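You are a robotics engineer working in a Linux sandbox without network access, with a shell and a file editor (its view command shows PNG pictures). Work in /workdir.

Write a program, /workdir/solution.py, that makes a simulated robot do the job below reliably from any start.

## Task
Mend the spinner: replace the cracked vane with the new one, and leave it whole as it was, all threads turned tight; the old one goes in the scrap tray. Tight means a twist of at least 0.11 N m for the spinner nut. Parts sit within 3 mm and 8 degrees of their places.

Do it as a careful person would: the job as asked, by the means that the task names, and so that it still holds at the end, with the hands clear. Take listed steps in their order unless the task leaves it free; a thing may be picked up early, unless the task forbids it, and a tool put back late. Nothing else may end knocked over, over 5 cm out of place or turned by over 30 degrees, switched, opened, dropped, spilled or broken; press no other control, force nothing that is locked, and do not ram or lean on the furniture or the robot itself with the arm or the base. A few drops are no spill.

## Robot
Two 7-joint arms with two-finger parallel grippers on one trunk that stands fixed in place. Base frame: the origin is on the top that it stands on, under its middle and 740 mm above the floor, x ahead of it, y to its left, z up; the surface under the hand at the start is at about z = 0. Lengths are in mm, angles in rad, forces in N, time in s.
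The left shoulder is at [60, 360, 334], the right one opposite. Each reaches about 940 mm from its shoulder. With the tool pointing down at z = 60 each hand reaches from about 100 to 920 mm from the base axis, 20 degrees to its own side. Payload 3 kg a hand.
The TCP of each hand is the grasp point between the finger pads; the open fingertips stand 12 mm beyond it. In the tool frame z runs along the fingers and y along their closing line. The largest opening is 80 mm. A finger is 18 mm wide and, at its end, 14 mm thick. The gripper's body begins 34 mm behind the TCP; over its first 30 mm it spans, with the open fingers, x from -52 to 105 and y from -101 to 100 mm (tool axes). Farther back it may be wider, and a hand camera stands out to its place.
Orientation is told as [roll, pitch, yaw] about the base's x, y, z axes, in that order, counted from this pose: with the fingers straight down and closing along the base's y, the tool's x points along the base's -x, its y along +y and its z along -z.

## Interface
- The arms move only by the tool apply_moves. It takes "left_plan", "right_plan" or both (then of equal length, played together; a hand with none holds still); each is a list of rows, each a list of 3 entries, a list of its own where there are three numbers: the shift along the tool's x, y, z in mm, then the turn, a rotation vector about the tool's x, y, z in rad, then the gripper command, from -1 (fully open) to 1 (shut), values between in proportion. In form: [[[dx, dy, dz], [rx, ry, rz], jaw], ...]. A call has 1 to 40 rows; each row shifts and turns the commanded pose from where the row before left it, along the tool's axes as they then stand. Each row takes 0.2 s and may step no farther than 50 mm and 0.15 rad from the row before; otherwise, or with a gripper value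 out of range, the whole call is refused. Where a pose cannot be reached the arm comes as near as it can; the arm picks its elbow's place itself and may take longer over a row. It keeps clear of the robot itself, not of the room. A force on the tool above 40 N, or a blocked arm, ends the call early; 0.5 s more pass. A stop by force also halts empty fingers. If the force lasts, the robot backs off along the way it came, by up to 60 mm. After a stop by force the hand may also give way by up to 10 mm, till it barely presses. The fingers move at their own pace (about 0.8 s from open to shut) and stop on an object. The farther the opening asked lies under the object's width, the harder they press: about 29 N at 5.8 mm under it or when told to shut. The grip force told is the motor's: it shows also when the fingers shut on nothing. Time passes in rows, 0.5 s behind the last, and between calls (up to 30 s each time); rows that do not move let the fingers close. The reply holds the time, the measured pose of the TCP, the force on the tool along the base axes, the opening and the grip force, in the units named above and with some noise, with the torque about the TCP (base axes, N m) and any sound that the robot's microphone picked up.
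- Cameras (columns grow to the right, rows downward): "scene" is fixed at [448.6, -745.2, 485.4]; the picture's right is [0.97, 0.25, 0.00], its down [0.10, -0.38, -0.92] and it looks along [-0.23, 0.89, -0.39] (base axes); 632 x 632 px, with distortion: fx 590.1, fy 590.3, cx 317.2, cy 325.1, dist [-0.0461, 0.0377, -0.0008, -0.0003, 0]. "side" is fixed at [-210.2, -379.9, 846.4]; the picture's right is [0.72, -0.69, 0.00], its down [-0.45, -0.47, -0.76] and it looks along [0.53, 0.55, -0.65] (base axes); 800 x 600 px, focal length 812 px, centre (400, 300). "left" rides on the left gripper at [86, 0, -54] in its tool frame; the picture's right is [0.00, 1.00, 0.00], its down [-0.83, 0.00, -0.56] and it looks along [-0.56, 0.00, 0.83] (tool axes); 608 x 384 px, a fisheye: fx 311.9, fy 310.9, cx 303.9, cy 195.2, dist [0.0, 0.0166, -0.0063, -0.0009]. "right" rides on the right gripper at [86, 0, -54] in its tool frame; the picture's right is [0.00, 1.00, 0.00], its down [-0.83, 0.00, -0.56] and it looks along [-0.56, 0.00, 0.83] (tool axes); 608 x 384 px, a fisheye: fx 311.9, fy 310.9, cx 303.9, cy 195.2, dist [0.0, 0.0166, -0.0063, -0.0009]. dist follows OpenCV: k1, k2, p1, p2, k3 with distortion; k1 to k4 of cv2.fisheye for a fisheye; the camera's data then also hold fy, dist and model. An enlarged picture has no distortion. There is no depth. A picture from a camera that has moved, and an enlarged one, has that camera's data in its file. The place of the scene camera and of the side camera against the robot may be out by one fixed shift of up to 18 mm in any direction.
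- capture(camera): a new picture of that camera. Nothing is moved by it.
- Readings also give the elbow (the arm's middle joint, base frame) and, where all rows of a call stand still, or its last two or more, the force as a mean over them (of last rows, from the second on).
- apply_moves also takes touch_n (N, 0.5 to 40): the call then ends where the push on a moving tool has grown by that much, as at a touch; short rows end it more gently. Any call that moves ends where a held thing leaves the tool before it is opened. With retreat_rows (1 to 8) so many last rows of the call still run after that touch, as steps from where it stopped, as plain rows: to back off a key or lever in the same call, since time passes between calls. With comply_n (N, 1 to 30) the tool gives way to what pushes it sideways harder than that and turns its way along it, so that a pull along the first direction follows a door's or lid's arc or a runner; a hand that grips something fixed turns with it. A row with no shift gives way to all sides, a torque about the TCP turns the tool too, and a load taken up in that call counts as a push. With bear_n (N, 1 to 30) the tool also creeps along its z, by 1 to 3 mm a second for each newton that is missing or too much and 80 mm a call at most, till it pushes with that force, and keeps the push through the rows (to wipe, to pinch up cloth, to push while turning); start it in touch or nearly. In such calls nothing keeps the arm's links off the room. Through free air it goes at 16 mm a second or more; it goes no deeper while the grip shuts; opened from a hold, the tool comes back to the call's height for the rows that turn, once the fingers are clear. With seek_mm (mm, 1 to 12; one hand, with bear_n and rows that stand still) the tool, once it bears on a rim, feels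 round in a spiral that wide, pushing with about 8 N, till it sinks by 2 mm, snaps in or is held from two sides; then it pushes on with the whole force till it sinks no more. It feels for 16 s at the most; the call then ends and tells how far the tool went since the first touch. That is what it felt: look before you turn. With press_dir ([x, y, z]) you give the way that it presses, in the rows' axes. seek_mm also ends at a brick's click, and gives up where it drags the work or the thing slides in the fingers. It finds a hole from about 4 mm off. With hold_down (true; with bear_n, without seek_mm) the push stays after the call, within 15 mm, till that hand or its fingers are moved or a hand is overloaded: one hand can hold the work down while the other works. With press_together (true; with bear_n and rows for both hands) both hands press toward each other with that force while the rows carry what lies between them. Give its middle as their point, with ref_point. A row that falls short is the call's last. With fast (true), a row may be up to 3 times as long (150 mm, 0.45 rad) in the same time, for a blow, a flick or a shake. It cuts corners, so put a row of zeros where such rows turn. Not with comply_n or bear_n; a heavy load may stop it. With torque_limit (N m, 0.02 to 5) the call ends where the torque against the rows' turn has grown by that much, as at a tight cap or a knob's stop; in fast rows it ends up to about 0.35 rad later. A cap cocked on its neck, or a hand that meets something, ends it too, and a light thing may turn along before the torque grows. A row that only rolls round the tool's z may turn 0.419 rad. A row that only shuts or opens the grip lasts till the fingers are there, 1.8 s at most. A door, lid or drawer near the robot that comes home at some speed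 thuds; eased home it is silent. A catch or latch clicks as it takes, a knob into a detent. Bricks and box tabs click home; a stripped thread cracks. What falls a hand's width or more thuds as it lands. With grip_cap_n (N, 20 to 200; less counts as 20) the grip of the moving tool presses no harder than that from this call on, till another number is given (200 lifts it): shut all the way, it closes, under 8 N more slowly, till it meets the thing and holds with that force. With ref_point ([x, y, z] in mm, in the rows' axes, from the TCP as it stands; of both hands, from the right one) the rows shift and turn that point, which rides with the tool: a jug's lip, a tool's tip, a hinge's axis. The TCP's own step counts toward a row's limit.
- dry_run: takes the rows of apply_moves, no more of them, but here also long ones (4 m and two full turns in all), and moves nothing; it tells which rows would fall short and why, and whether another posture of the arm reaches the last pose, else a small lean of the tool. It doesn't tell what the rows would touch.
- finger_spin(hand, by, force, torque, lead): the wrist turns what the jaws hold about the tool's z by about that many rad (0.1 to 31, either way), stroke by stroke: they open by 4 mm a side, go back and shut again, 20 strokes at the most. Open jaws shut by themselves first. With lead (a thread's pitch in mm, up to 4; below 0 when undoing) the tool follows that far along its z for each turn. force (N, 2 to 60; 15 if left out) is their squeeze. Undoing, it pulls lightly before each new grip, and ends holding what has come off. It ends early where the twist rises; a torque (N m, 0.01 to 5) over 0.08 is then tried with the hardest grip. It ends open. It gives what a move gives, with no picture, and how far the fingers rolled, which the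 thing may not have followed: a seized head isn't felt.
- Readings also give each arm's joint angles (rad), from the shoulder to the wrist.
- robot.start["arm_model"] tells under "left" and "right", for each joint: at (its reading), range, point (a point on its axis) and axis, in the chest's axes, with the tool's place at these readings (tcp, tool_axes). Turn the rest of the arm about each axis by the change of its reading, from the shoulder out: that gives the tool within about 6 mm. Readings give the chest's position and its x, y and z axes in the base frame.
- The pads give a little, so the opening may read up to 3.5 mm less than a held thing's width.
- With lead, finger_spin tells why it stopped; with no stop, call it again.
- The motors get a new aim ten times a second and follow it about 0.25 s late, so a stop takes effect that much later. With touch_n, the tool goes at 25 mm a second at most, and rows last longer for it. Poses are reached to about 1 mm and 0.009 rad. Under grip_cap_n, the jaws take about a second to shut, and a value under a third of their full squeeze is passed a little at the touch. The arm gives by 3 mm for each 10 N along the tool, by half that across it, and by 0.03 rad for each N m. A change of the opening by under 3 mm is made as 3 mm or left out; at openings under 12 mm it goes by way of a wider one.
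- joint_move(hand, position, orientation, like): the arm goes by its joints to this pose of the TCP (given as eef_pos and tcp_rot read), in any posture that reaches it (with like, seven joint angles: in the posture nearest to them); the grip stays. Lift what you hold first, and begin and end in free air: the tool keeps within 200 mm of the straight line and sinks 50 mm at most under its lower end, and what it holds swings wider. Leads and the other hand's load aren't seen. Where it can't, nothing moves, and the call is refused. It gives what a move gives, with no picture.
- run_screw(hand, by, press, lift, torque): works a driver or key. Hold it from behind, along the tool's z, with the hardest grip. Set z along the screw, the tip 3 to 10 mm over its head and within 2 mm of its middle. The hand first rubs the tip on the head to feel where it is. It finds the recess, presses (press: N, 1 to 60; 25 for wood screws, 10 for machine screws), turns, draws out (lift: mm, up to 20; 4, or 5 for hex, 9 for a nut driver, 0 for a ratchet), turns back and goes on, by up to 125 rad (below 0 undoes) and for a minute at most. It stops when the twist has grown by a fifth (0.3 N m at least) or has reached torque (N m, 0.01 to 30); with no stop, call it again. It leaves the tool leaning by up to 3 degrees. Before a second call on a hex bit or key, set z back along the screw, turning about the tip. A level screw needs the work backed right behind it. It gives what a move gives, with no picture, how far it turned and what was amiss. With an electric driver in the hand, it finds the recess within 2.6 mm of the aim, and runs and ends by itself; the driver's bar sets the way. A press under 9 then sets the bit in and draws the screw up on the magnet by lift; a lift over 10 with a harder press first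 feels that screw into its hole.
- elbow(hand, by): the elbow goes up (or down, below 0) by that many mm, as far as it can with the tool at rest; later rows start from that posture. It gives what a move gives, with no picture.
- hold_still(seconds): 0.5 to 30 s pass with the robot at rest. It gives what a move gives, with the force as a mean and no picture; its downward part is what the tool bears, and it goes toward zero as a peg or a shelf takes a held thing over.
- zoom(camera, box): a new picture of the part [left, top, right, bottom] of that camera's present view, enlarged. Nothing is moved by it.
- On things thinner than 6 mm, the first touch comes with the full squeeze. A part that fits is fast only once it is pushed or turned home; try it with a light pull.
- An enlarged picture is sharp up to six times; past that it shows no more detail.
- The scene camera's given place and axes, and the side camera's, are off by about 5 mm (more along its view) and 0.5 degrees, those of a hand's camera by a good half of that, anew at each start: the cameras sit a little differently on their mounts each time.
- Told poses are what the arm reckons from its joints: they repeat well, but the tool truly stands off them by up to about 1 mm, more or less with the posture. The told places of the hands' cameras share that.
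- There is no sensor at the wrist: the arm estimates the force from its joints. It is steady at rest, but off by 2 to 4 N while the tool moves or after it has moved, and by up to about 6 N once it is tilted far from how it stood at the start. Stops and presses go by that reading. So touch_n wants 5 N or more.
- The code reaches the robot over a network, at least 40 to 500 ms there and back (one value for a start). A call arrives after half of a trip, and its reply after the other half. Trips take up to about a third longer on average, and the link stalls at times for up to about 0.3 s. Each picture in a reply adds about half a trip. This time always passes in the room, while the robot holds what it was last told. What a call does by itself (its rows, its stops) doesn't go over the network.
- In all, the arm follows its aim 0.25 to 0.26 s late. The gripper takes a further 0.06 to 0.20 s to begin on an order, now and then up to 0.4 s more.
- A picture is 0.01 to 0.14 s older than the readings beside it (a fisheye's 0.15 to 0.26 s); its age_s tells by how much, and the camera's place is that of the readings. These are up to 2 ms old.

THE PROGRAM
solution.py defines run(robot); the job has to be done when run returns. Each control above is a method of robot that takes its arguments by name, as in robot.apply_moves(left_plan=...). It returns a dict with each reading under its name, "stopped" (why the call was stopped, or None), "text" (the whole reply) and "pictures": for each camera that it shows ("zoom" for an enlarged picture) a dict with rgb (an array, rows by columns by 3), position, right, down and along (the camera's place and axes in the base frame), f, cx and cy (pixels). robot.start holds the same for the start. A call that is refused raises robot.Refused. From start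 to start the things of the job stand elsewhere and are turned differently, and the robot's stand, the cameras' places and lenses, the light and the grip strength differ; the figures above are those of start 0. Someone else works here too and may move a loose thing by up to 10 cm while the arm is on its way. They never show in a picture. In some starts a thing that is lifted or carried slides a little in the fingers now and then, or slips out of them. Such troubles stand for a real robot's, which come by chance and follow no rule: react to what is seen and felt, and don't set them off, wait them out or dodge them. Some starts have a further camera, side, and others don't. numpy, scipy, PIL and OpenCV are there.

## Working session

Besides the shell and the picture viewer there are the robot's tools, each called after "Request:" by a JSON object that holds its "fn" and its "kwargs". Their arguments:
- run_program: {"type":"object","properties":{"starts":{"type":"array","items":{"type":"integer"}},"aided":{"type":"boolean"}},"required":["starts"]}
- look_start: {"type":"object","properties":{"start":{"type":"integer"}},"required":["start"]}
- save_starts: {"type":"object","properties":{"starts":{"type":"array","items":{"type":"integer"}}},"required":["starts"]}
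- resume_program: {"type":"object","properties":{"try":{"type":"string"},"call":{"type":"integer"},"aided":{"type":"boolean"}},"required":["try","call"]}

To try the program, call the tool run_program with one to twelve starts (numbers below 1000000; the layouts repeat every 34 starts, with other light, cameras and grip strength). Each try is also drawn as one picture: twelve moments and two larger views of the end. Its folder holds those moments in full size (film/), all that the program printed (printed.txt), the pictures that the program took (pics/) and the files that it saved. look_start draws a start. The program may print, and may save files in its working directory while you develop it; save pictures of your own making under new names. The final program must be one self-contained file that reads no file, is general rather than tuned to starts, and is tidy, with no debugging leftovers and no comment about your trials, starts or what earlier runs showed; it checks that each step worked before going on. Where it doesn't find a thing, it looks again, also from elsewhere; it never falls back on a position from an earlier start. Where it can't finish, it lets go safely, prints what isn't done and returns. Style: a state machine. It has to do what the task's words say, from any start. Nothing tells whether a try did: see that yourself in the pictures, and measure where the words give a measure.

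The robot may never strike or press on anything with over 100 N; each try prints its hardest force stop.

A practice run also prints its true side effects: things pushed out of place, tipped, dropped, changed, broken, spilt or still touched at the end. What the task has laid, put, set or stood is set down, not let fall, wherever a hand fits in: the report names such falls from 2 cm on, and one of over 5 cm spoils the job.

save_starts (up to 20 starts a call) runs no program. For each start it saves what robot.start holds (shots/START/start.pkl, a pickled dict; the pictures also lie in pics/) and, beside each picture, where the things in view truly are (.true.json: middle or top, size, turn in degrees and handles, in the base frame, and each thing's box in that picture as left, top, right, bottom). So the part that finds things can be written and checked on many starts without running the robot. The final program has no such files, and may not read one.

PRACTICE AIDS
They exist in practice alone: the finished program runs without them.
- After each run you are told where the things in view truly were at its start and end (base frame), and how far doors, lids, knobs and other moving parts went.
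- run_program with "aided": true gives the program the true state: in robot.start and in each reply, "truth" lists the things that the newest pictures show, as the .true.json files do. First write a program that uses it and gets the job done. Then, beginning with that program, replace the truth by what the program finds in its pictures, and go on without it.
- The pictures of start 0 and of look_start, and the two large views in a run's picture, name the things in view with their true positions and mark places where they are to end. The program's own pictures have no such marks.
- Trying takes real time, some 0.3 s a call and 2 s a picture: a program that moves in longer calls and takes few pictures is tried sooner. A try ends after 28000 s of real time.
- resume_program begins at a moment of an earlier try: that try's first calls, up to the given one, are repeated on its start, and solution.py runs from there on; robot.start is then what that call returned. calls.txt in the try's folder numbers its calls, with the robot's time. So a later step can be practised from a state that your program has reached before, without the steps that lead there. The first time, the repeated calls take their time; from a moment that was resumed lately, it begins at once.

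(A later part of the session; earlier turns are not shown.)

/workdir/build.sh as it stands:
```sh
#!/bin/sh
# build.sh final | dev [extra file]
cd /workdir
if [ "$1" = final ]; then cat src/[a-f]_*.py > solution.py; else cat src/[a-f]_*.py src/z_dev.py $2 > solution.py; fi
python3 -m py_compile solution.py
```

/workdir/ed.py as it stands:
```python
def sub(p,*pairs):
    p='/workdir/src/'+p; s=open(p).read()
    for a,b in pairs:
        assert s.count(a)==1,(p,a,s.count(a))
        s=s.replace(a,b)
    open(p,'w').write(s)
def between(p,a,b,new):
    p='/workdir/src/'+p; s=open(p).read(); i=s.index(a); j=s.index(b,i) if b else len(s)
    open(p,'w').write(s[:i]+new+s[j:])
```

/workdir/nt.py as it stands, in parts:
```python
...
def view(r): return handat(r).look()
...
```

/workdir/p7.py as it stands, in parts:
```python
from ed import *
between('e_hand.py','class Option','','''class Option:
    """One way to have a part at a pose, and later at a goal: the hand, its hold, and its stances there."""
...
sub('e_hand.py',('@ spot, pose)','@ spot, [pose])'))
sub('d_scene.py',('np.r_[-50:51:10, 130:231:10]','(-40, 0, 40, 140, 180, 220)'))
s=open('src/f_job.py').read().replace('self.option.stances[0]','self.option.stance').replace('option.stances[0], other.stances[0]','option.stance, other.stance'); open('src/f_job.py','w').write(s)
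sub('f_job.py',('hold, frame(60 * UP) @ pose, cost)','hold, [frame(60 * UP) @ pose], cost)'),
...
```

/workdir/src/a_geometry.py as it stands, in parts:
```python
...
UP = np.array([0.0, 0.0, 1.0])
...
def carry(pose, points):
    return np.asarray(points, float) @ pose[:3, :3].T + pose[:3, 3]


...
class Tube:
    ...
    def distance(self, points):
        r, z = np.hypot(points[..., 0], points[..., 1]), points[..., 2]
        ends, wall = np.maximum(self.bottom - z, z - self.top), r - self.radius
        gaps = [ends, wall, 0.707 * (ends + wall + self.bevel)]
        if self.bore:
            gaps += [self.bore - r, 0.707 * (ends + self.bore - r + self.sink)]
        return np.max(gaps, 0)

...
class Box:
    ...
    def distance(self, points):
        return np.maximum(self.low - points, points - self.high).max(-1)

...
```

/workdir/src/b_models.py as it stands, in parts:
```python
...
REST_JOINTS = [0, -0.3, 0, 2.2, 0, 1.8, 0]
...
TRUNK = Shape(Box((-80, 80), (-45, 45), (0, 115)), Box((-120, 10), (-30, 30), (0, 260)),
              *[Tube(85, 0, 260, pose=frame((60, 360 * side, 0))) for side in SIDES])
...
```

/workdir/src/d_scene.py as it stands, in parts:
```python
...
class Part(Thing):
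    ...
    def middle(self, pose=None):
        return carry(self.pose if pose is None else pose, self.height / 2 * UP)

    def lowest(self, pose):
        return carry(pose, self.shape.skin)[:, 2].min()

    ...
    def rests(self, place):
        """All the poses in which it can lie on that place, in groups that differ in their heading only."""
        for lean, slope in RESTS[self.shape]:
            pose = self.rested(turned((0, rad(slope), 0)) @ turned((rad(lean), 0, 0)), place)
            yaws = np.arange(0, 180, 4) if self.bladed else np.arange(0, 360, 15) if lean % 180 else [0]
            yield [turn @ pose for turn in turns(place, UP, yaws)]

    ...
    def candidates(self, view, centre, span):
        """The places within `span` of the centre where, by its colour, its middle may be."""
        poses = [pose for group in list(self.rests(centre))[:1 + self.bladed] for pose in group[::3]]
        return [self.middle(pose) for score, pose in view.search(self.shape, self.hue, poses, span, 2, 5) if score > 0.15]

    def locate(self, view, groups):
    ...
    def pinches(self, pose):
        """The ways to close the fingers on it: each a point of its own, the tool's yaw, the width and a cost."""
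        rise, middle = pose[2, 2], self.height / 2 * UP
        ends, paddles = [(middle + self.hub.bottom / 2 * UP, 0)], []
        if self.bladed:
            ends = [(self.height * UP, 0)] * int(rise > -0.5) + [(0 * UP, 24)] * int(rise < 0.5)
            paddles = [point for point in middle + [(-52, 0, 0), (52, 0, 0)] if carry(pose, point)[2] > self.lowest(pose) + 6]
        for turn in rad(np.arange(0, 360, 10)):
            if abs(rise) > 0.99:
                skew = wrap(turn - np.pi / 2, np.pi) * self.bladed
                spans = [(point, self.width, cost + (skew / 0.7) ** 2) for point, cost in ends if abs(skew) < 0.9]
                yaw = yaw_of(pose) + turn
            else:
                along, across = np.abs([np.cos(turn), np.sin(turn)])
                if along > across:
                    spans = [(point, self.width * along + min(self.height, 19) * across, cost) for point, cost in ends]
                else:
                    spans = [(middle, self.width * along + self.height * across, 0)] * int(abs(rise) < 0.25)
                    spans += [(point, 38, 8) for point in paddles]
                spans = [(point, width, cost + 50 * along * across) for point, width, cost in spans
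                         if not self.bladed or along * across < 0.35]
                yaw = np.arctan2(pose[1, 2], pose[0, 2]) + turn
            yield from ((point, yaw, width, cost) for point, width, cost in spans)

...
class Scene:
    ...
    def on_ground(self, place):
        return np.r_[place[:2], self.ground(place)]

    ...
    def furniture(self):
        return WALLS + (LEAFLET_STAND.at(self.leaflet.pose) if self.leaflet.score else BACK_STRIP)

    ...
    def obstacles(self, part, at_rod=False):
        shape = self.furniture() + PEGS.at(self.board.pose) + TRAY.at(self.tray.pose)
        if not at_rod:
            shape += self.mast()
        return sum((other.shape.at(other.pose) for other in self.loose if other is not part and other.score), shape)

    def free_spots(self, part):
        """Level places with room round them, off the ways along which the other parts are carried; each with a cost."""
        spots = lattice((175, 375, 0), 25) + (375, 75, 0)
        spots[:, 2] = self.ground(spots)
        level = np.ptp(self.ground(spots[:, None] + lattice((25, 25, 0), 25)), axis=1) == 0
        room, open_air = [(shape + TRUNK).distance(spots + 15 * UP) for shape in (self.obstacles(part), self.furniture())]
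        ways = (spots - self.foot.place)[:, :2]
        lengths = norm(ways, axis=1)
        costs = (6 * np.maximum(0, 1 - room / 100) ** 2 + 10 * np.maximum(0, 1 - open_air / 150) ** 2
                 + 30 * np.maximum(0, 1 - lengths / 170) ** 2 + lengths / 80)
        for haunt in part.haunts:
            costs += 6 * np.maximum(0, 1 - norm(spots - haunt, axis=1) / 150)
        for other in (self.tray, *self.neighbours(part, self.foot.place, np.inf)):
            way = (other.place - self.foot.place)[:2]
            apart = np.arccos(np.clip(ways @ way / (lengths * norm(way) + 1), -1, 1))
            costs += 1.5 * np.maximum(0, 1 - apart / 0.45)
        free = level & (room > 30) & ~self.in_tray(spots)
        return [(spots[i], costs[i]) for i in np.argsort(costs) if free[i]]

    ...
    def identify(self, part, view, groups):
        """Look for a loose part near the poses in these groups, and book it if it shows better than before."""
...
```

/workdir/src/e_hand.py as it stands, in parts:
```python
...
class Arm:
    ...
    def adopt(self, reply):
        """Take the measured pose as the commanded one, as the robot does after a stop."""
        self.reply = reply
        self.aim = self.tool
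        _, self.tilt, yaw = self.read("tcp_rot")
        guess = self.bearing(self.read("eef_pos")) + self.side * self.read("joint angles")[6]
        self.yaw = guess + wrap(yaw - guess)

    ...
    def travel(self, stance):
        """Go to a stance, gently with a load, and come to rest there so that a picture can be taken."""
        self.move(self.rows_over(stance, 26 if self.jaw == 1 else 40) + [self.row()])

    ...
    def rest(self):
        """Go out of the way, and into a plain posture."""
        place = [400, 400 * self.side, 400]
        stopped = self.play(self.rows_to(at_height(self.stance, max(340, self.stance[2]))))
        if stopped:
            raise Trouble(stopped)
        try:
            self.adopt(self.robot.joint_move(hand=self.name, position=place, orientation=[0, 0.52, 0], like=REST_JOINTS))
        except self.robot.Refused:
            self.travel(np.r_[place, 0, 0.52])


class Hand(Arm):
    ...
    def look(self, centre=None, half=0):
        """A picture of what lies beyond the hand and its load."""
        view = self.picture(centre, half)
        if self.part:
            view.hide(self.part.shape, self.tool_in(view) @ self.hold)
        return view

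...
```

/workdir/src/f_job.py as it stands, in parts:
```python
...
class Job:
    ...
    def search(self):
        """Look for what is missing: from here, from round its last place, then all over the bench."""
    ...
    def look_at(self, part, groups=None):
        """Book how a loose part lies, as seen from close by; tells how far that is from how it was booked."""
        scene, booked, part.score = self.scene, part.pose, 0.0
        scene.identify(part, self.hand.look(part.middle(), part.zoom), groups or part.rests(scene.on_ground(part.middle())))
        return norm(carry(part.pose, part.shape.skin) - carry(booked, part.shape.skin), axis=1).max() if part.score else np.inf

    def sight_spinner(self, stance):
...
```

```bash
cd /workdir && cp -r src old/src8 && python3 - <<'EOF'
from ed import sub
sub('d_scene.py',
("""        return [self.middle(pose) for score, pose in view.search(self.shape, self.hue, poses, span, 2, 5) if score > 0.15]
""",
"""        found = view.search(self.shape, self.hue, poses, span, 2, 5)
        return [self.middle(pose) for score, pose in found if score > 0.15]
"""),
("""            paddles = [point for point in middle + [(-52, 0, 0), (52, 0, 0)] if carry(pose, point)[2] > self.lowest(pose) + 6]
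""",
"""            paddles = [point for point in middle + [(-52, 0, 0), (52, 0, 0)]
                       if carry(pose, point)[2] > self.lowest(pose) + 6]
"""),
("""        room, open_air = [(shape + TRUNK).distance(spots + 15 * UP) for shape in (self.obstacles(part), self.furniture())]
""",
"""        room = (self.obstacles(part) + TRUNK).distance(spots + 15 * UP)
        open_air = (self.furniture() + TRUNK).distance(spots + 15 * UP)
"""))
sub('e_hand.py',
("""            self.adopt(self.robot.joint_move(hand=self.name, position=place, orientation=[0, 0.52, 0], like=REST_JOINTS))
        except self.robot.Refused:
            self.travel(np.r_[place, 0, 0.52])
""",
"""            self.adopt(self.robot.joint_move(hand=self.name, position=place, orientation=[0, tilt, 0],
                                             like=REST_JOINTS))
        except self.robot.Refused:
            self.travel(np.r_[place, 0, tilt])
"""),
("""        place = [400, 400 * self.side, 400]
""",
"""        place, tilt = [400, 400 * self.side, 400], 0.52
"""))
sub('f_job.py',
("""        scene.identify(part, self.hand.look(part.middle(), part.zoom), groups or part.rests(scene.on_ground(part.middle())))
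        return norm(carry(part.pose, part.shape.skin) - carry(booked, part.shape.skin), axis=1).max() if part.score else np.inf
""",
"""        view = self.hand.look(part.middle(), part.zoom)
        scene.identify(part, view, groups or part.rests(scene.on_ground(part.middle())))
        moves = carry(part.pose, part.shape.skin) - carry(booked, part.shape.skin)
        return norm(moves, axis=1).max() if part.score else np.inf
"""))
EOF
awk 'length>120 {print FILENAME": "FNR": "$0}' src/[a-f]_*.py; ./build.sh dev && echo built
```

```text
built
```

Request:
{"fn": "run_program", "kwargs": {"starts": [102,103,104,105,106,107,108,109,110,111,154,157], "aided": true}}

```text
start 102: the program ran to its end; ended at 520 s after 273 calls; force stops 0; side effects: none; picture: runs/027_start102/film.png
truly, at the start (base frame, mm): spinner foot middle [260.0, 123.0, 108.0], turned -63.0 degrees; red vane middle [260.0, 123.0, 62.0], turned -63.0 degrees; vane spacer middle [260.0, 123.0, 89.0], turned -63.0 degrees; new vane middle [314.0, 359.0, 29.0], turned -87.0 degrees; vane spacer middle [260.0, 123.0, 143.0], turned -63.0 degrees; green vane middle [260.0, 123.0, 170.0], turned -63.0 degrees; thrust washer middle [260.0, 123.0, 194.0], turned -63.0 degrees; spinner nut middle [260.0, 123.0, 208.0], turned -63.0 degrees; cracked vane middle [260.0, 123.0, 116.0], turned -63.0 degrees; scrap top [346.0, -153.0, 4.0], turned -104.0 degrees; spinner leaflet middle [571.0, 104.0, 133.0], turned -88.0 degrees; scrap tray middle [346.0, -153.0, 15.0], turned -104.0 degrees
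truly, at the end (base frame, mm): spinner foot middle [262.0, 123.0, 108.0], turned -65.0 degrees; red vane middle [262.0, 123.0, 62.0], turned -65.0 degrees; vane spacer middle [262.0, 123.0, 89.0], turned -65.0 degrees; new vane middle [263.0, 123.0, 116.0], turned -65.0 degrees; vane spacer middle [262.0, 123.0, 143.0], turned -65.0 degrees; green vane middle [262.0, 123.0, 170.0], turned -65.0 degrees; thrust washer middle [262.0, 123.0, 194.0], turned -29.0 degrees; spinner nut middle [262.0, 123.0, 208.0], turned 144.0 degrees; cracked vane middle [352.0, -151.0, 24.0], turned -50.0 degrees; scrap top [346.0, -153.0, 4.0], turned -104.0 degrees; vane board middle [313.0, 359.0, 12.0], turned -87.0 degrees
approach: the right arm fell short
The spinner is mended.

start 103: the program ran to its end; ended at 491 s after 265 calls; force stops 0; side effects: none; picture: runs/027_start103/film.png
truly, at the start (base frame, mm): spinner foot middle [141.0, 106.0, 108.0], turned -147.0 degrees; red vane middle [141.0, 106.0, 62.0], turned -147.0 degrees; vane spacer middle [141.0, 106.0, 89.0], turned -147.0 degrees; new vane middle [312.0, 339.0, 29.0], turned -91.0 degrees; vane spacer middle [141.0, 106.0, 143.0], turned -147.0 degrees; green vane middle [141.0, 106.0, 170.0], turned -147.0 degrees; thrust washer middle [141.0, 106.0, 194.0], turned -147.0 degrees; spinner nut middle [141.0, 106.0, 208.0], turned -147.0 degrees; cracked vane middle [141.0, 106.0, 116.0], turned -147.0 degrees; scrap top [337.0, -179.0, 4.0], turned -94.0 degrees; spinner leaflet middle [553.0, 69.0, 133.0], turned -91.0 degrees; scrap tray middle [337.0, -179.0, 15.0], turned -94.0 degrees; vane board middle [311.0, 339.0, 12.0], turned -91.0 degrees
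truly, at the end (base frame, mm): spinner foot middle [141.0, 106.0, 108.0], turned -149.0 degrees; red vane middle [141.0, 106.0, 62.0], turned -149.0 degrees; vane spacer middle [141.0, 106.0, 89.0], turned -149.0 degrees; new vane middle [141.0, 106.0, 116.0], turned -149.0 degrees; vane spacer middle [141.0, 106.0, 143.0], turned -139.0 degrees; green vane middle [141.0, 106.0, 170.0], turned -149.0 degrees; thrust washer middle [141.0, 106.0, 194.0], turned -140.0 degrees; spinner nut middle [141.0, 106.0, 208.0], turned -127.0 degrees; cracked vane middle [345.0, -182.0, 24.0], turned 130.0 degrees; scrap top [337.0, -179.0, 4.0], turned -94.0 degrees; vane board middle [311.0, 339.0, 12.0], turned -91.0 degrees
The spinner is mended.

start 104: the program ran to its end; ended at 520 s after 286 calls; force stops 0; side effects: none; picture: runs/027_start104/film.png
truly, at the start (base frame, mm): spinner foot middle [240.0, 89.0, 108.0], turned -108.0 degrees; red vane middle [240.0, 89.0, 62.0], turned -108.0 degrees; vane spacer middle [240.0, 89.0, 89.0], turned -108.0 degrees; new vane middle [323.0, 350.0, 29.0], turned -90.0 degrees; vane spacer middle [240.0, 89.0, 143.0], turned -108.0 degrees; green vane middle [240.0, 89.0, 170.0], turned -108.0 degrees; thrust washer middle [240.0, 89.0, 194.0], turned -108.0 degrees; spinner nut middle [240.0, 89.0, 208.0], turned -108.0 degrees; cracked vane middle [240.0, 89.0, 116.0], turned -108.0 degrees; scrap top [315.0, -176.0, 4.0], turned -60.0 degrees; spinner leaflet middle [569.0, 84.0, 133.0], turned -90.0 degrees
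truly, at the end (base frame, mm): spinner foot middle [239.0, 88.0, 108.0], turned -108.0 degrees; red vane middle [239.0, 88.0, 62.0], turned -108.0 degrees; vane spacer middle [239.0, 88.0, 89.0], turned -108.0 degrees; new vane middle [239.0, 88.0, 116.0], turned -108.0 degrees; vane spacer middle [239.0, 88.0, 143.0], turned -139.0 degrees; green vane middle [239.0, 88.0, 170.0], turned -108.0 degrees; thrust washer middle [239.0, 88.0, 194.0], turned -105.0 degrees; spinner nut middle [239.0, 88.0, 208.0], turned -25.0 degrees; cracked vane middle [319.0, -179.0, 24.0], turned -96.0 degrees; scrap top [315.0, -176.0, 4.0], turned -60.0 degrees; vane board middle [322.0, 350.0, 12.0], turned -90.0 degrees
fit: the spacer slipped out of the fingers
The spinner is mended.

start 105: the program ran to its end; ended at 742 s after 387 calls; force stops 0; side effects: none; picture: runs/027_start105/film.png
truly, at the start (base frame, mm): spinner foot middle [299.0, 27.0, 108.0], turned -114.0 degrees; red vane middle [299.0, 27.0, 62.0], turned -114.0 degrees; vane spacer middle [299.0, 27.0, 89.0], turned -114.0 degrees; new vane middle [323.0, 324.0, 29.0], turned -89.0 degrees; vane spacer middle [299.0, 27.0, 143.0], turned -114.0 degrees; green vane middle [299.0, 27.0, 170.0], turned -114.0 degrees; thrust washer middle [299.0, 27.0, 194.0], turned -114.0 degrees; spinner nut middle [299.0, 27.0, 208.0], turned -114.0 degrees; cracked vane middle [299.0, 27.0, 116.0], turned -114.0 degrees; scrap top [299.0, -219.0, 4.0], turned -122.0 degrees; spinner leaflet middle [574.0, 64.0, 133.0], turned -89.0 degrees
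truly, at the end (base frame, mm): spinner foot middle [299.0, 28.0, 108.0], turned -109.0 degrees; red vane middle [299.0, 28.0, 62.0], turned -109.0 degrees; vane spacer middle [299.0, 28.0, 89.0], turned -109.0 degrees; new vane middle [299.0, 28.0, 116.0], turned -108.0 degrees; vane spacer middle [299.0, 28.0, 143.0], turned -88.0 degrees; green vane middle [299.0, 28.0, 170.0], turned -108.0 degrees; thrust washer middle [299.0, 28.0, 194.0], turned -97.0 degrees; spinner nut middle [299.0, 28.0, 208.0], turned -53.0 degrees; cracked vane middle [306.0, -217.0, 24.0], turned -70.0 degrees; scrap top [299.0, -219.0, 4.0], turned -122.0 degrees; vane board middle [322.0, 325.0, 12.0], turned -89.0 degrees; scrap tray middle [299.0, -219.0, 15.0], turned -122.0 degrees
The spinner is mended.

start 106: the program ran to its end; ended at 553 s after 266 calls; force stops 0; side effects: none; picture: runs/027_start106/film.png
truly, at the start (base frame, mm): spinner foot middle [204.0, 71.0, 108.0], turned -126.0 degrees; red vane middle [204.0, 71.0, 62.0], turned -126.0 degrees; vane spacer middle [204.0, 71.0, 89.0], turned -126.0 degrees; new vane middle [316.0, 349.0, 29.0], turned -89.0 degrees; vane spacer middle [204.0, 71.0, 143.0], turned -126.0 degrees; green vane middle [204.0, 71.0, 170.0], turned -126.0 degrees; thrust washer middle [204.0, 71.0, 194.0], turned -126.0 degrees; spinner nut middle [204.0, 71.0, 208.0], turned -126.0 degrees; cracked vane middle [204.0, 71.0, 116.0], turned -126.0 degrees; scrap top [343.0, -211.0, 4.0], turned -79.0 degrees; spinner leaflet middle [568.0, 89.0, 133.0], turned -89.0 degrees; vane board middle [316.0, 349.0, 12.0], turned -89.0 degrees
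truly, at the end (base frame, mm): spinner foot middle [202.0, 68.0, 108.0], turned -119.0 degrees; red vane middle [202.0, 68.0, 62.0], turned -119.0 degrees; vane spacer middle [202.0, 68.0, 89.0], turned -119.0 degrees; new vane middle [202.0, 68.0, 116.0], turned -119.0 degrees; vane spacer middle [202.0, 68.0, 143.0], turned -121.0 degrees; green vane middle [202.0, 68.0, 170.0], turned -119.0 degrees; thrust washer middle [202.0, 68.0, 194.0], turned -146.0 degrees; spinner nut middle [202.0, 68.0, 208.0], turned -75.0 degrees; cracked vane middle [346.0, -208.0, 24.0], turned -82.0 degrees; scrap top [343.0, -211.0, 4.0], turned -79.0 degrees; vane board middle [316.0, 349.0, 12.0], turned -89.0 degrees; scrap tray middle [343.0, -211.0, 15.0], turned -79.0 degrees
The spinner is mended.

start 107: the program ran to its end; ended at 524 s after 277 calls; force stops 0; side effects: none; picture: runs/027_start107/film.png
truly, at the start (base frame, mm): spinner foot middle [204.0, 32.0, 108.0], turned -112.0 degrees; red vane middle [204.0, 32.0, 62.0], turned -112.0 degrees; vane spacer middle [204.0, 32.0, 89.0], turned -112.0 degrees; new vane middle [296.0, 325.0, 29.0], turned -86.0 degrees; vane spacer middle [204.0, 32.0, 143.0], turned -112.0 degrees; green vane middle [204.0, 32.0, 170.0], turned -112.0 degrees; thrust washer middle [204.0, 32.0, 194.0], turned -112.0 degrees; spinner nut middle [204.0, 32.0, 208.0], turned -112.0 degrees; cracked vane middle [204.0, 32.0, 116.0], turned -112.0 degrees; scrap top [307.0, -193.0, 4.0], turned -84.0 degrees; spinner leaflet middle [561.0, 78.0, 133.0], turned -86.0 degrees
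truly, at the end (base frame, mm): spinner foot middle [203.0, 34.0, 108.0], turned -111.0 degrees; red vane middle [203.0, 33.0, 62.0], turned -111.0 degrees; vane spacer middle [203.0, 33.0, 89.0], turned -111.0 degrees; new vane middle [203.0, 33.0, 116.0], turned -110.0 degrees; vane spacer middle [203.0, 33.0, 143.0], turned -110.0 degrees; green vane middle [203.0, 34.0, 170.0], turned -109.0 degrees; thrust washer middle [203.0, 34.0, 194.0], turned -140.0 degrees; spinner nut middle [203.0, 34.0, 208.0], turned -61.0 degrees; cracked vane middle [315.0, -190.0, 24.0], turned -80.0 degrees; scrap top [307.0, -193.0, 4.0], turned -84.0 degrees; vane board middle [296.0, 325.0, 12.0], turned -86.0 degrees
The spinner is mended.

start 108: the program ran to its end; ended at 493 s after 259 calls; force stops 0; side effects: none; picture: runs/027_start108/film.png
truly, at the start (base frame, mm): spinner foot middle [200.0, 71.0, 108.0], turned -107.0 degrees; red vane middle [200.0, 71.0, 62.0], turned -107.0 degrees; vane spacer middle [200.0, 71.0, 89.0], turned -107.0 degrees; new vane middle [296.0, 308.0, 29.0], turned -85.0 degrees; vane spacer middle [200.0, 71.0, 143.0], turned -107.0 degrees; green vane middle [200.0, 71.0, 170.0], turned -107.0 degrees; thrust washer middle [200.0, 71.0, 194.0], turned -107.0 degrees; spinner nut middle [200.0, 71.0, 208.0], turned -107.0 degrees; cracked vane middle [200.0, 71.0, 116.0], turned -107.0 degrees; scrap top [317.0, -212.0, 4.0], turned -99.0 degrees; spinner leaflet middle [563.0, 63.0, 133.0], turned -85.0 degrees; scrap tray middle [317.0, -212.0, 15.0], turned -99.0 degrees
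truly, at the end (base frame, mm): spinner foot middle [200.0, 71.0, 108.0], turned -108.0 degrees; red vane middle [200.0, 71.0, 62.0], turned -108.0 degrees; vane spacer middle [200.0, 71.0, 89.0], turned -108.0 degrees; new vane middle [200.0, 71.0, 116.0], turned -108.0 degrees; vane spacer middle [200.0, 71.0, 143.0], turned -108.0 degrees; green vane middle [200.0, 71.0, 170.0], turned -108.0 degrees; thrust washer middle [200.0, 71.0, 194.0], turned -73.0 degrees; spinner nut middle [200.0, 71.0, 208.0], turned -43.0 degrees; cracked vane middle [321.0, -209.0, 24.0], turned -50.0 degrees; scrap top [317.0, -212.0, 4.0], turned -99.0 degrees; vane board middle [296.0, 308.0, 12.0], turned -85.0 degrees; scrap tray middle [317.0, -212.0, 15.0], turned -99.0 degrees
The spinner is mended.

start 109: the program ran to its end; ended at 547 s after 274 calls; force stops 0; side effects: none; picture: runs/027_start109/film.png
truly, at the start (base frame, mm): spinner foot middle [240.0, 86.0, 108.0], turned -97.0 degrees; red vane middle [240.0, 86.0, 62.0], turned -97.0 degrees; vane spacer middle [240.0, 86.0, 89.0], turned -97.0 degrees; new vane middle [311.0, 314.0, 29.0], turned -87.0 degrees; vane spacer middle [240.0, 86.0, 143.0], turned -97.0 degrees; green vane middle [240.0, 86.0, 170.0], turned -97.0 degrees; thrust washer middle [240.0, 86.0, 194.0], turned -97.0 degrees; spinner nut middle [240.0, 86.0, 208.0], turned -97.0 degrees; cracked vane middle [240.0, 86.0, 116.0], turned -97.0 degrees; scrap top [318.0, -193.0, 4.0], turned -97.0 degrees; spinner leaflet middle [568.0, 59.0, 133.0], turned -88.0 degrees; vane board middle [310.0, 314.0, 12.0], turned -88.0 degrees
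truly, at the end (base frame, mm): spinner foot middle [239.0, 88.0, 108.0], turned -92.0 degrees; red vane middle [239.0, 88.0, 62.0], turned -92.0 degrees; vane spacer middle [239.0, 88.0, 89.0], turned -92.0 degrees; new vane middle [239.0, 88.0, 116.0], turned -92.0 degrees; vane spacer middle [239.0, 88.0, 143.0], turned -35.0 degrees; green vane middle [239.0, 89.0, 170.0], turned -92.0 degrees; thrust washer middle [239.0, 89.0, 194.0], turned -92.0 degrees; spinner nut middle [239.0, 88.0, 208.0], turned 80.0 degrees; cracked vane middle [322.0, -192.0, 24.0], turned -50.0 degrees; scrap top [318.0, -193.0, 4.0], turned -97.0 degrees; vane board middle [310.0, 314.0, 12.0], turned -88.0 degrees
The spinner is mended.

start 110: the program ran to its end; ended at 477 s after 263 calls; force stops 0; side effects: none; picture: runs/027_start110/film.png
truly, at the start (base frame, mm): spinner foot middle [176.0, 124.0, 108.0], turned -113.0 degrees; red vane middle [176.0, 124.0, 62.0], turned -113.0 degrees; vane spacer middle [176.0, 124.0, 89.0], turned -113.0 degrees; new vane middle [312.0, 335.0, 29.0], turned -89.0 degrees; vane spacer middle [176.0, 124.0, 143.0], turned -113.0 degrees; green vane middle [176.0, 124.0, 170.0], turned -113.0 degrees; thrust washer middle [176.0, 124.0, 194.0], turned -113.0 degrees; spinner nut middle [176.0, 124.0, 208.0], turned -113.0 degrees; cracked vane middle [176.0, 124.0, 116.0], turned -113.0 degrees; scrap top [319.0, -215.0, 4.0], turned -82.0 degrees; spinner leaflet middle [563.0, 74.0, 133.0], turned -89.0 degrees; vane board middle [312.0, 335.0, 12.0], turned -89.0 degrees
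truly, at the end (base frame, mm): spinner foot middle [177.0, 125.0, 108.0], turned -110.0 degrees; red vane middle [176.0, 125.0, 62.0], turned -110.0 degrees; vane spacer middle [176.0, 125.0, 89.0], turned -110.0 degrees; new vane middle [177.0, 125.0, 116.0], turned -110.0 degrees; vane spacer middle [176.0, 125.0, 143.0], turned -101.0 degrees; green vane middle [177.0, 125.0, 170.0], turned -110.0 degrees; thrust washer middle [177.0, 125.0, 194.0], turned -120.0 degrees; spinner nut middle [177.0, 125.0, 208.0], turned -49.0 degrees; cracked vane middle [321.0, -211.0, 24.0], turned -50.0 degrees; scrap top [319.0, -215.0, 4.0], turned -82.0 degrees; vane board middle [312.0, 335.0, 12.0], turned -89.0 degrees; scrap tray middle [319.0, -215.0, 15.0], turned -82.0 degrees
The spinner is mended.

start 111: the program ran to its end; ended at 554 s after 279 calls; force stops 0; side effects: none; picture: runs/027_start111/film.png
truly, at the start (base frame, mm): spinner foot middle [299.0, 78.0, 108.0], turned -41.0 degrees; red vane middle [299.0, 78.0, 62.0], turned -41.0 degrees; vane spacer middle [299.0, 78.0, 89.0], turned -41.0 degrees; new vane middle [320.0, 367.0, 29.0], turned -93.0 degrees; vane spacer middle [299.0, 78.0, 143.0], turned -41.0 degrees; green vane middle [299.0, 78.0, 170.0], turned -41.0 degrees; thrust washer middle [299.0, 78.0, 194.0], turned -41.0 degrees; spinner nut middle [299.0, 78.0, 208.0], turned -41.0 degrees; cracked vane middle [299.0, 78.0, 116.0], turned -41.0 degrees; scrap top [333.0, -170.0, 4.0], turned -100.0 degrees; spinner leaflet middle [549.0, 86.0, 133.0], turned -94.0 degrees
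truly, at the end (base frame, mm): spinner foot middle [297.0, 77.0, 108.0], turned -38.0 degrees; red vane middle [297.0, 77.0, 62.0], turned -37.0 degrees; vane spacer middle [297.0, 77.0, 89.0], turned -37.0 degrees; new vane middle [298.0, 77.0, 116.0], turned -37.0 degrees; vane spacer middle [297.0, 77.0, 143.0], turned -58.0 degrees; green vane middle [298.0, 77.0, 170.0], turned 142.0 degrees; thrust washer middle [298.0, 77.0, 194.0], turned 39.0 degrees; spinner nut middle [297.0, 77.0, 208.0], turned -173.0 degrees; cracked vane middle [337.0, -170.0, 24.0], turned -70.0 degrees; scrap top [333.0, -170.0, 4.0], turned -100.0 degrees; vane board middle [320.0, 367.0, 12.0], turned -94.0 degrees
fit: the right arm fell short
fit: the right arm fell short
fit: the right arm fell short
fit: the right arm fell short
The spinner is mended.

start 154: the program ran to its end; ended at 516 s after 267 calls; force stops 0; side effects: none; picture: runs/027_start154/film.png
truly, at the start (base frame, mm): spinner foot middle [202.0, 34.0, 108.0], turned -51.0 degrees; red vane middle [202.0, 34.0, 62.0], turned -51.0 degrees; vane spacer middle [202.0, 34.0, 89.0], turned -51.0 degrees; new vane middle [299.0, 332.0, 29.0], turned -90.0 degrees; vane spacer middle [202.0, 34.0, 143.0], turned -51.0 degrees; green vane middle [202.0, 34.0, 170.0], turned -51.0 degrees; thrust washer middle [202.0, 34.0, 194.0], turned -51.0 degrees; spinner nut middle [202.0, 34.0, 208.0], turned -51.0 degrees; cracked vane middle [202.0, 34.0, 116.0], turned -51.0 degrees; scrap top [322.0, -193.0, 4.0], turned -97.0 degrees; spinner leaflet middle [545.0, 66.0, 133.0], turned -90.0 degrees
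truly, at the end (base frame, mm): spinner foot middle [203.0, 34.0, 108.0], turned -52.0 degrees; red vane middle [203.0, 34.0, 62.0], turned -52.0 degrees; vane spacer middle [203.0, 34.0, 89.0], turned -52.0 degrees; new vane middle [203.0, 34.0, 116.0], turned -52.0 degrees; vane spacer middle [203.0, 33.0, 143.0], turned -52.0 degrees; green vane middle [203.0, 33.0, 170.0], turned -52.0 degrees; thrust washer middle [203.0, 33.0, 194.0], turned -57.0 degrees; spinner nut middle [203.0, 34.0, 208.0], turned 8.0 degrees; cracked vane middle [326.0, -192.0, 24.0], turned -60.0 degrees; scrap top [322.0, -193.0, 4.0], turned -97.0 degrees; vane board middle [299.0, 332.0, 12.0], turned -90.0 degrees
The spinner is mended.

start 157: the program ran to its end; ended at 609 s after 307 calls; force stops 0; side effects: none; picture: runs/027_start157/film.png
truly, at the start (base frame, mm): spinner foot middle [184.0, 100.0, 108.0], turned -55.0 degrees; red vane middle [184.0, 100.0, 62.0], turned -55.0 degrees; vane spacer middle [184.0, 100.0, 89.0], turned -55.0 degrees; new vane middle [331.0, 354.0, 29.0], turned -94.0 degrees; vane spacer middle [184.0, 100.0, 143.0], turned -55.0 degrees; green vane middle [184.0, 100.0, 170.0], turned -55.0 degrees; thrust washer middle [184.0, 100.0, 194.0], turned -55.0 degrees; spinner nut middle [184.0, 100.0, 208.0], turned -55.0 degrees; cracked vane middle [184.0, 100.0, 116.0], turned -55.0 degrees; scrap top [329.0, -183.0, 4.0], turned -80.0 degrees; spinner leaflet middle [556.0, 70.0, 133.0], turned -95.0 degrees; vane board middle [331.0, 354.0, 12.0], turned -94.0 degrees
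truly, at the end (base frame, mm): spinner foot middle [179.0, 101.0, 108.0], turned -55.0 degrees; red vane middle [179.0, 101.0, 62.0], turned -55.0 degrees; vane spacer middle [179.0, 101.0, 89.0], turned -55.0 degrees; new vane middle [180.0, 101.0, 116.0], turned -55.0 degrees; vane spacer middle [180.0, 101.0, 143.0], turned -8.0 degrees; green vane middle [180.0, 101.0, 170.0], turned -55.0 degrees; thrust washer middle [180.0, 101.0, 194.0], turned -71.0 degrees; spinner nut middle [179.0, 101.0, 208.0], turned -8.0 degrees; cracked vane middle [332.0, -179.0, 24.0], turned -50.0 degrees; scrap top [329.0, -183.0, 4.0], turned -80.0 degrees; vane board middle [331.0, 354.0, 12.0], turned -94.0 degrees
grasp: the fingers did not close on the spacer
The spinner is mended.
```

```bash
cd /workdir && cat tq.py && cat src/z_dev.py | head -100 && python3 tq.py 027_start111 'fell short' 8 3 2 | cut -c1-260
```

```text
import sys,re
# tq.py run pattern before after [max]: compact context round log lines matching pattern
d,pat=sys.argv[1:3]; b,a,m=[int(x) for x in (sys.argv[3:]+['6','3','3'][len(sys.argv)-3:])]
L=[]
for l in open(f'/workdir/runs/{d}/log.txt'):
    l=re.sub(r"q \[[^\]]*\]","",l.rstrip()); l=re.sub(r"'(stops so far|hardest press)[^']*',? ?","",l); l=re.sub(r"(stopped in row \d+) \((left|right) hand\)","\\1",l)
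    l=re.sub(r"(changed by|was blocked \(\w+|passed its).*","\\1",l); l=re.sub(r" M -?[\d.]+","",l); l=re.sub(r'^(#\d+) [\d.]+',r'\1',l)
    L.append(l.replace('spinner ','').replace(' vane','').replace(', ',' ').replace('the force on the tool ','').strip()[:170])
idx=[i for i,l in enumerate(L) if re.search(pat,l)][:m]; keep=sorted({j for i in idx for j in range(max(0,i-b),min(len(L),i+a+1))}); last=-2
for j in keep:
    if j!=last+1: print('...')
    print(L[j]); last=j


# ================================================================ development wrapper
import pickle, traceback
LOG = open('log.txt', 'w', buffering=1)
def log(*a): print(*a, file=LOG)
TN = {'nut': ('spinner nut', 14), 'washer': ('thrust washer', 9), 'green vane': ('green vane', 40), 'spacer': ('vane spacer', 14), 'cracked vane': ('cracked vane', 40), 'new vane': ('new vane', 40), 'red vane': ('red vane', 40), 'spinner': ('spinner foot', 216), 'vane board': ('vane board', 24), 'scrap tray': ('scrap tray', 8), 'leaflet': ('spinner leaflet', 266)}
class Spy:
    def __init__(s, robot):
        s.robot, s.start, s.Refused = robot, robot.start, robot.Refused; s.T = {}; s.upd(robot.start); s.n = 0; s.hook = s.fake = None
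        s.rec = open('rec.pkl', 'wb'); s.keep('start', {}, robot.start)
    def keep(s, name, kw, r):
        r = dict(r); r['pictures'] = {k: dict(p, rgb=cv2.imencode('.png', p['rgb'])[1]) for k, p in r.get('pictures', {}).items()}
        pickle.dump((name, kw, r), s.rec); s.rec.flush()
    def upd(s, r):
        out = []
        for t in r.get('truth', []):
            n = t['name']
            if n == 'scrap': t = dict(t, centre=t['top'], tilt=0); n = 'scrap tray'
            elif n == 'scrap tray': continue
            if 'centre' not in t or 'yaw' not in t: continue
            if n == 'vane spacer' and abs(t['centre'][2] - 89) < 2.5 and (n not in s.T or abs(s.T[n]['centre'][2] - 89) > 2.5) and norm(np.subtract(t['centre'], s.T.get('spinner foot', t)['centre'])[:2]) < 5: n = 'low spacer'
            t = dict(t); o = s.T.get(n)
            if o is None or np.abs(np.array(t['centre']) - o['shown'][:3]).max() > 1.1 or abs(t['yaw'] - o['shown'][3]) > 1.1 or abs(t['tilt'] - o['shown'][4]) > 0.9:
                t['shown'] = np.r_[t['centre'], t['yaw'], t['tilt']]; out.append(f"{n} {t['shown'].astype(int).tolist()}")
            else: t['shown'] = o['shown']
            s.T[n] = t
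        return out
    def __getattr__(s, name):
        def call(**kw):
            if s.hook: kw = s.hook(name, kw) or kw
            r = getattr(s.robot, name)(**kw); s.n += 1
            if s.fake: r = dict(r, stopped=s.fake); s.fake = None
            s.keep(name, kw, r)
            moved = s.upd(r)
            h = 'left' if 'left_plan' in kw or kw.get('hand') == 'left' else 'right'
            if name == 'dry_run':
                if 'every row' not in r['text']: log(f'#{s.n} dry', h, r['text'][:200].replace('\n', ' | '))
            elif h + '_eef_pos' in r:
                extra = [l[:110] for l in r['text'].split('\n') if not l.startswith(('left', 'right', 'chest', 'clock', 'head'))]
                log(f"#{s.n} {r['clock']:.1f} {h[0]}", r[h+'_eef_pos'], r[h+'_tcp_rot'], 'F', r[h+'_ft_force'], 'M', r[h+'_moment'][2], 'o', r[h+'_opening'], 'q', np.round(r[h+'_joint angles'], 1).tolist(), extra or '')
            if moved: log('      >>', '; '.join(moved))
            return r
        return call
def instrument(spy):
    shares = []
    def cmp(name, pose):
        if pose is None: return 'none'
        out = f'{np.round(pose[:3, 3], 1).tolist()} y{np.degrees(yaw_of(pose)):.1f} t{np.degrees(np.arccos(min(1, pose[2, 2]))):.1f}'
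        t = spy.T.get(TN[name][0])
        if t and (t['tilt'] > 3 or pose[2, 2] < .998):
            out += f" ERR {np.round(carry(pose, TN[name][1]/2*UP) - t['centre'], 1).tolist()} true tilt {t['tilt']}"
        elif t:
            p = turned(rad(t['yaw'])*UP, np.array(t['centre']) - TN[name][1]/2*UP)
            if name in ('vane board', 'leaflet'): p = p @ turned([0, 0, np.pi/2])
            if name == 'leaflet': p = p @ frame([-96, 0, 0])
            out += f' ERR {np.round((pose - p)[:3, 3], 1).tolist()}'
            if name not in ('nut', 'washer', 'spacer'): out += f' {np.degrees(wrap(yaw_of(pose) - yaw_of(p), np.pi)):.1f}'
        return out
    def patch(cls, name, after):
        old = getattr(cls, name)
        def new(*a, **k):
            r = old(*a, **k); after(r, *a); return r
        setattr(cls, name, new)
    def tell(what, *a): log(f'   @{spy.n}', what, *a, 'sh', [round(float(x), 2) for x in shares[-3:]]); shares.clear()
    patch(View, 'refine', lambda r, *a: shares.append(r[1]))
    patch(View, 'search', lambda r, *a: shares.append(r[0][0]))
    patch(Thing, 'match', lambda r, t, *a: tell('match', t.name, cmp(t.name, r[0]), f'score {r[1]:.2f}'))
    patch(Part, 'locate', lambda r, t, *a: tell('locate', t.name, cmp(t.name, r[0]), f'score {r[1]:.2f}'))
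    patch(Part, 'candidates', lambda r, t, *a: tell('candidates', t.name, np.round(r).astype(int).tolist()))
    patch(Scene, 'find_leaflet', lambda r, s, *a: tell('leaflet', cmp('leaflet', s.leaflet.pose), s.leaflet.score))
    patch(Scene, 'skew', lambda r, s, t, *a: tell('skew', t.name, r if r is None else round(float(np.degrees(r)), 1)))
    patch(Scene, 'align_spinner', lambda r, s, *a: tell('align', r, cmp('spinner', s.foot.pose)))
    patch(Scene, 'find_tip', lambda r, s, *a: tell('tip', r, cmp('spinner', s.foot.pose)))
    patch(Hand, 'inspect', lambda r, h, p: tell('inspect', p.name, r, cmp(p.name, h.load), 'hold', np.round(h.hold[:3, 3], 1).tolist()))
    patch(Hand, 'calibrate', lambda r, h: tell('calibrate', h.name, np.round(h.offset, 1).tolist()))
    patch(Hand, 'lower', lambda r, h, *a: log(f'   lower {r}'))
    patch(Job, 'resists', lambda r, j: log('   resists', r))
    patch(Job, 'plan', lambda r, j, *a: log('   plan', j.option and (j.option.hand.name, round(float(j.option.cost), 1), [np.round(s*[1, 1, 1, 57.3, 57.3]).astype(int).tolist() for s in j.option.stances])))
    def state(name):
        old = getattr(Job, name)
        def new(j):
            log(f'== {name} {j.part.name}'); spy.state, spy.job = name, j
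            try: return old(j)
            except Trouble as e: log('!! TROUBLE', e); raise
        new.__name__ = name; setattr(Job, name, new)
    for n in STATES:
        if hasattr(Job, n): state(n)
STATES = 'survey search read approach drag grasp unscrew lift park scrap set_down fit verify screw tighten check recover finish unload'.split()
def run(robot):
    spy = Spy(robot); instrument(spy)
    try: EXPERIMENT(spy) if 'EXPERIMENT' in globals() else Job(spy).run()
    except Exception: log(traceback.format_exc()); raise
...
#177 r [199.5 201.6 41.1] [-0.002 0.79 0.881] F [2.3 -0.9 1.8] o 21.2
== lift green
#178 r [200.1 201.0 85.4] [0.003 0.782 0.885] F [3.3 -1.1 0.0] o 21.2
>> green [199 200 64 -39 0]
plan ('right' 1.4 [[299 79 191 54 45]])
== fit green
#180 r [263.1 146.2 290.1] [0.001 0.787 0.923] F [0.3 -0.2 1.5] o 21.2
>> green [262 145 269 -37 0]
!! TROUBLE the right arm fell short
== recover green
== lift green
plan ('right' 4.4 [[299 79 191 54 45]])
== fit green
#182 r [262.9 146.3 290.1] [0.001 0.787 0.923] F [0.5 -0.2 1.4] o 21.2
!! TROUBLE the right arm fell short
== recover green
== lift green
plan ('right' 13.4 [[299 79 191 54 45]])
```

```bash
cd /workdir && grep -n '' runs/027_start111/log.txt | awk -F: '/#17[0-9] |#18[0-9] |#19[0-9] |plan|TROUBLE/' | sed -n '/#170/,/#199/p' | cut -c1-330; echo; python3 tq.py 027_start102 'fell short' 4 1 1; grep -B3 'fell short' runs/027_start102/log.txt | cut -c1-330; python3 tq.py 027_start157 'did not close' 12 12 1
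```

```text
...
#96 l [399.8 400.4 400.3] [0.002 0.518 0.005] F [1.2 0.4 -2.4] o 27.8
plan ('right' 2.5 [[263 125 137 47 45] [354 -151 45 47 45]])
#98 r [400.2 -400.0 400.2] [-0.002 0.52 0.002] F [0.7 0.1 -0.7] o 31.8
#99 r [277.6 134.4 292.5] [0.002 0.785 0.817] F [-0.3 -1.2 0.1] o 31.8
!! TROUBLE the right arm fell short
== recover cracked
   plan ('right', 2.5, [[263, 125, 137, 47, 45], [354, -151, 45, 47, 45]])
#98 204.2 r [400.2, -400.0, 400.2] [-0.002, 0.52, 0.002] F [0.7, 0.1, -0.7] M -0.08 o 31.8 q [-0.0, -0.3, -0.0, 2.2, -0.1, 1.8, -0.1] 
#99 207.8 r [277.6, 134.4, 292.5] [0.002, 0.785, 0.817] F [-0.3, -1.2, 0.1] M -0.04 o 31.8 q [0.7, 0.6, 0.5, 1.4, 0.0, 1.9, 0.4] 
!! TROUBLE the right arm fell short
...
== approach spacer
plan ('left' 0.2 [[354 200 16 -30 45]])
#147 l [210.5 108.3 272.6] [0.0 0.789 0.152] F [-1.8 2.1 -1.2] o 27.8
#148 l [353.9 199.0 67.3] [0.002 0.784 -0.52] F [-0.3 1.7 -0.3] o 27.8
@149 locate spacer [351.3 201.2 2.4] y0.1 t0.3 ERR [-0.7 0.2 2.4] score 0.42 sh [0.32 0.41 0.48]
== grasp spacer
#150 l [353.5 200.0 67.2] [0.002 0.784 -0.52] F [-0.5 2.1 -0.9] o 27.8
#151 l [353.8 199.9 16.4] [0.002 0.784 -0.52] F [0.5 2.1 0.4] o 27.8
>> spacer [252 202 7 -3 0]
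@152 locate spacer [347.5 191.4 -0.2] y0.2 t1.2 ERR [95.5 -10.6 -0.2] score 0.00 sh [0.09 -0.06]
#153 l [353.7 199.9 16.3] [0.002 0.784 -0.52] F [0.2 2.1 0.4] o 27.8
#154 l [353.3 199.7 16.2] [-0.003 0.787 -0.524] F [1.0 2.8 0.9] o 0.0
!! TROUBLE the fingers did not close on the spacer
== recover spacer
#155 l [353.3 199.7 16.2] [-0.003 0.787 -0.524] F [0.9 2.8 0.6] o 24.0
#156 l [352.8 199.8 100.5] [-0.005 0.786 -0.524] F [0.1 3.0 0.1] o 24.0
== search spacer
@157 candidates spacer [[186 277 7] [248 203 7] [194 135 7] [190 345 7] [202 33 7]] sh [0.51]
@158 locate spacer [196.5 282.9 9.3] y0.1 t0.9 ERR [-55.5 80.9 9.3] score 0.00 sh [0.2 0.17 0.14]
@159 locate spacer [253.0 202.8 2.5] y0.1 t0.4 ERR [1.0 0.8 2.5] score 0.39 sh [0.35 0.3 0.41]
@160 locate spacer [215.6 152.3 20.8] y-44.5 t89.4 ERR [-41.3 -54.6 13.9] true tilt 0 score 0.00 sh [0.11 0.09 0.32]
@161 locate spacer [193.6 342.0 17.5] y0.7 t89.2 ERR [-58.3 133.0 10.6] true tilt 0 score 0.00 sh [0.18 0.19 0.34]
@162 locate spacer [194.3 28.6 0.2] y0.1 t1.3 ERR [-57.7 -173.4 0.2] score 0.00 sh [0.1 0.1 -0.01]
== approach spacer
#163 l [353.6 200.1 339.9] [-0.004 0.782 -0.525] F [0.0 1.1 -1.6] o 24.0
```

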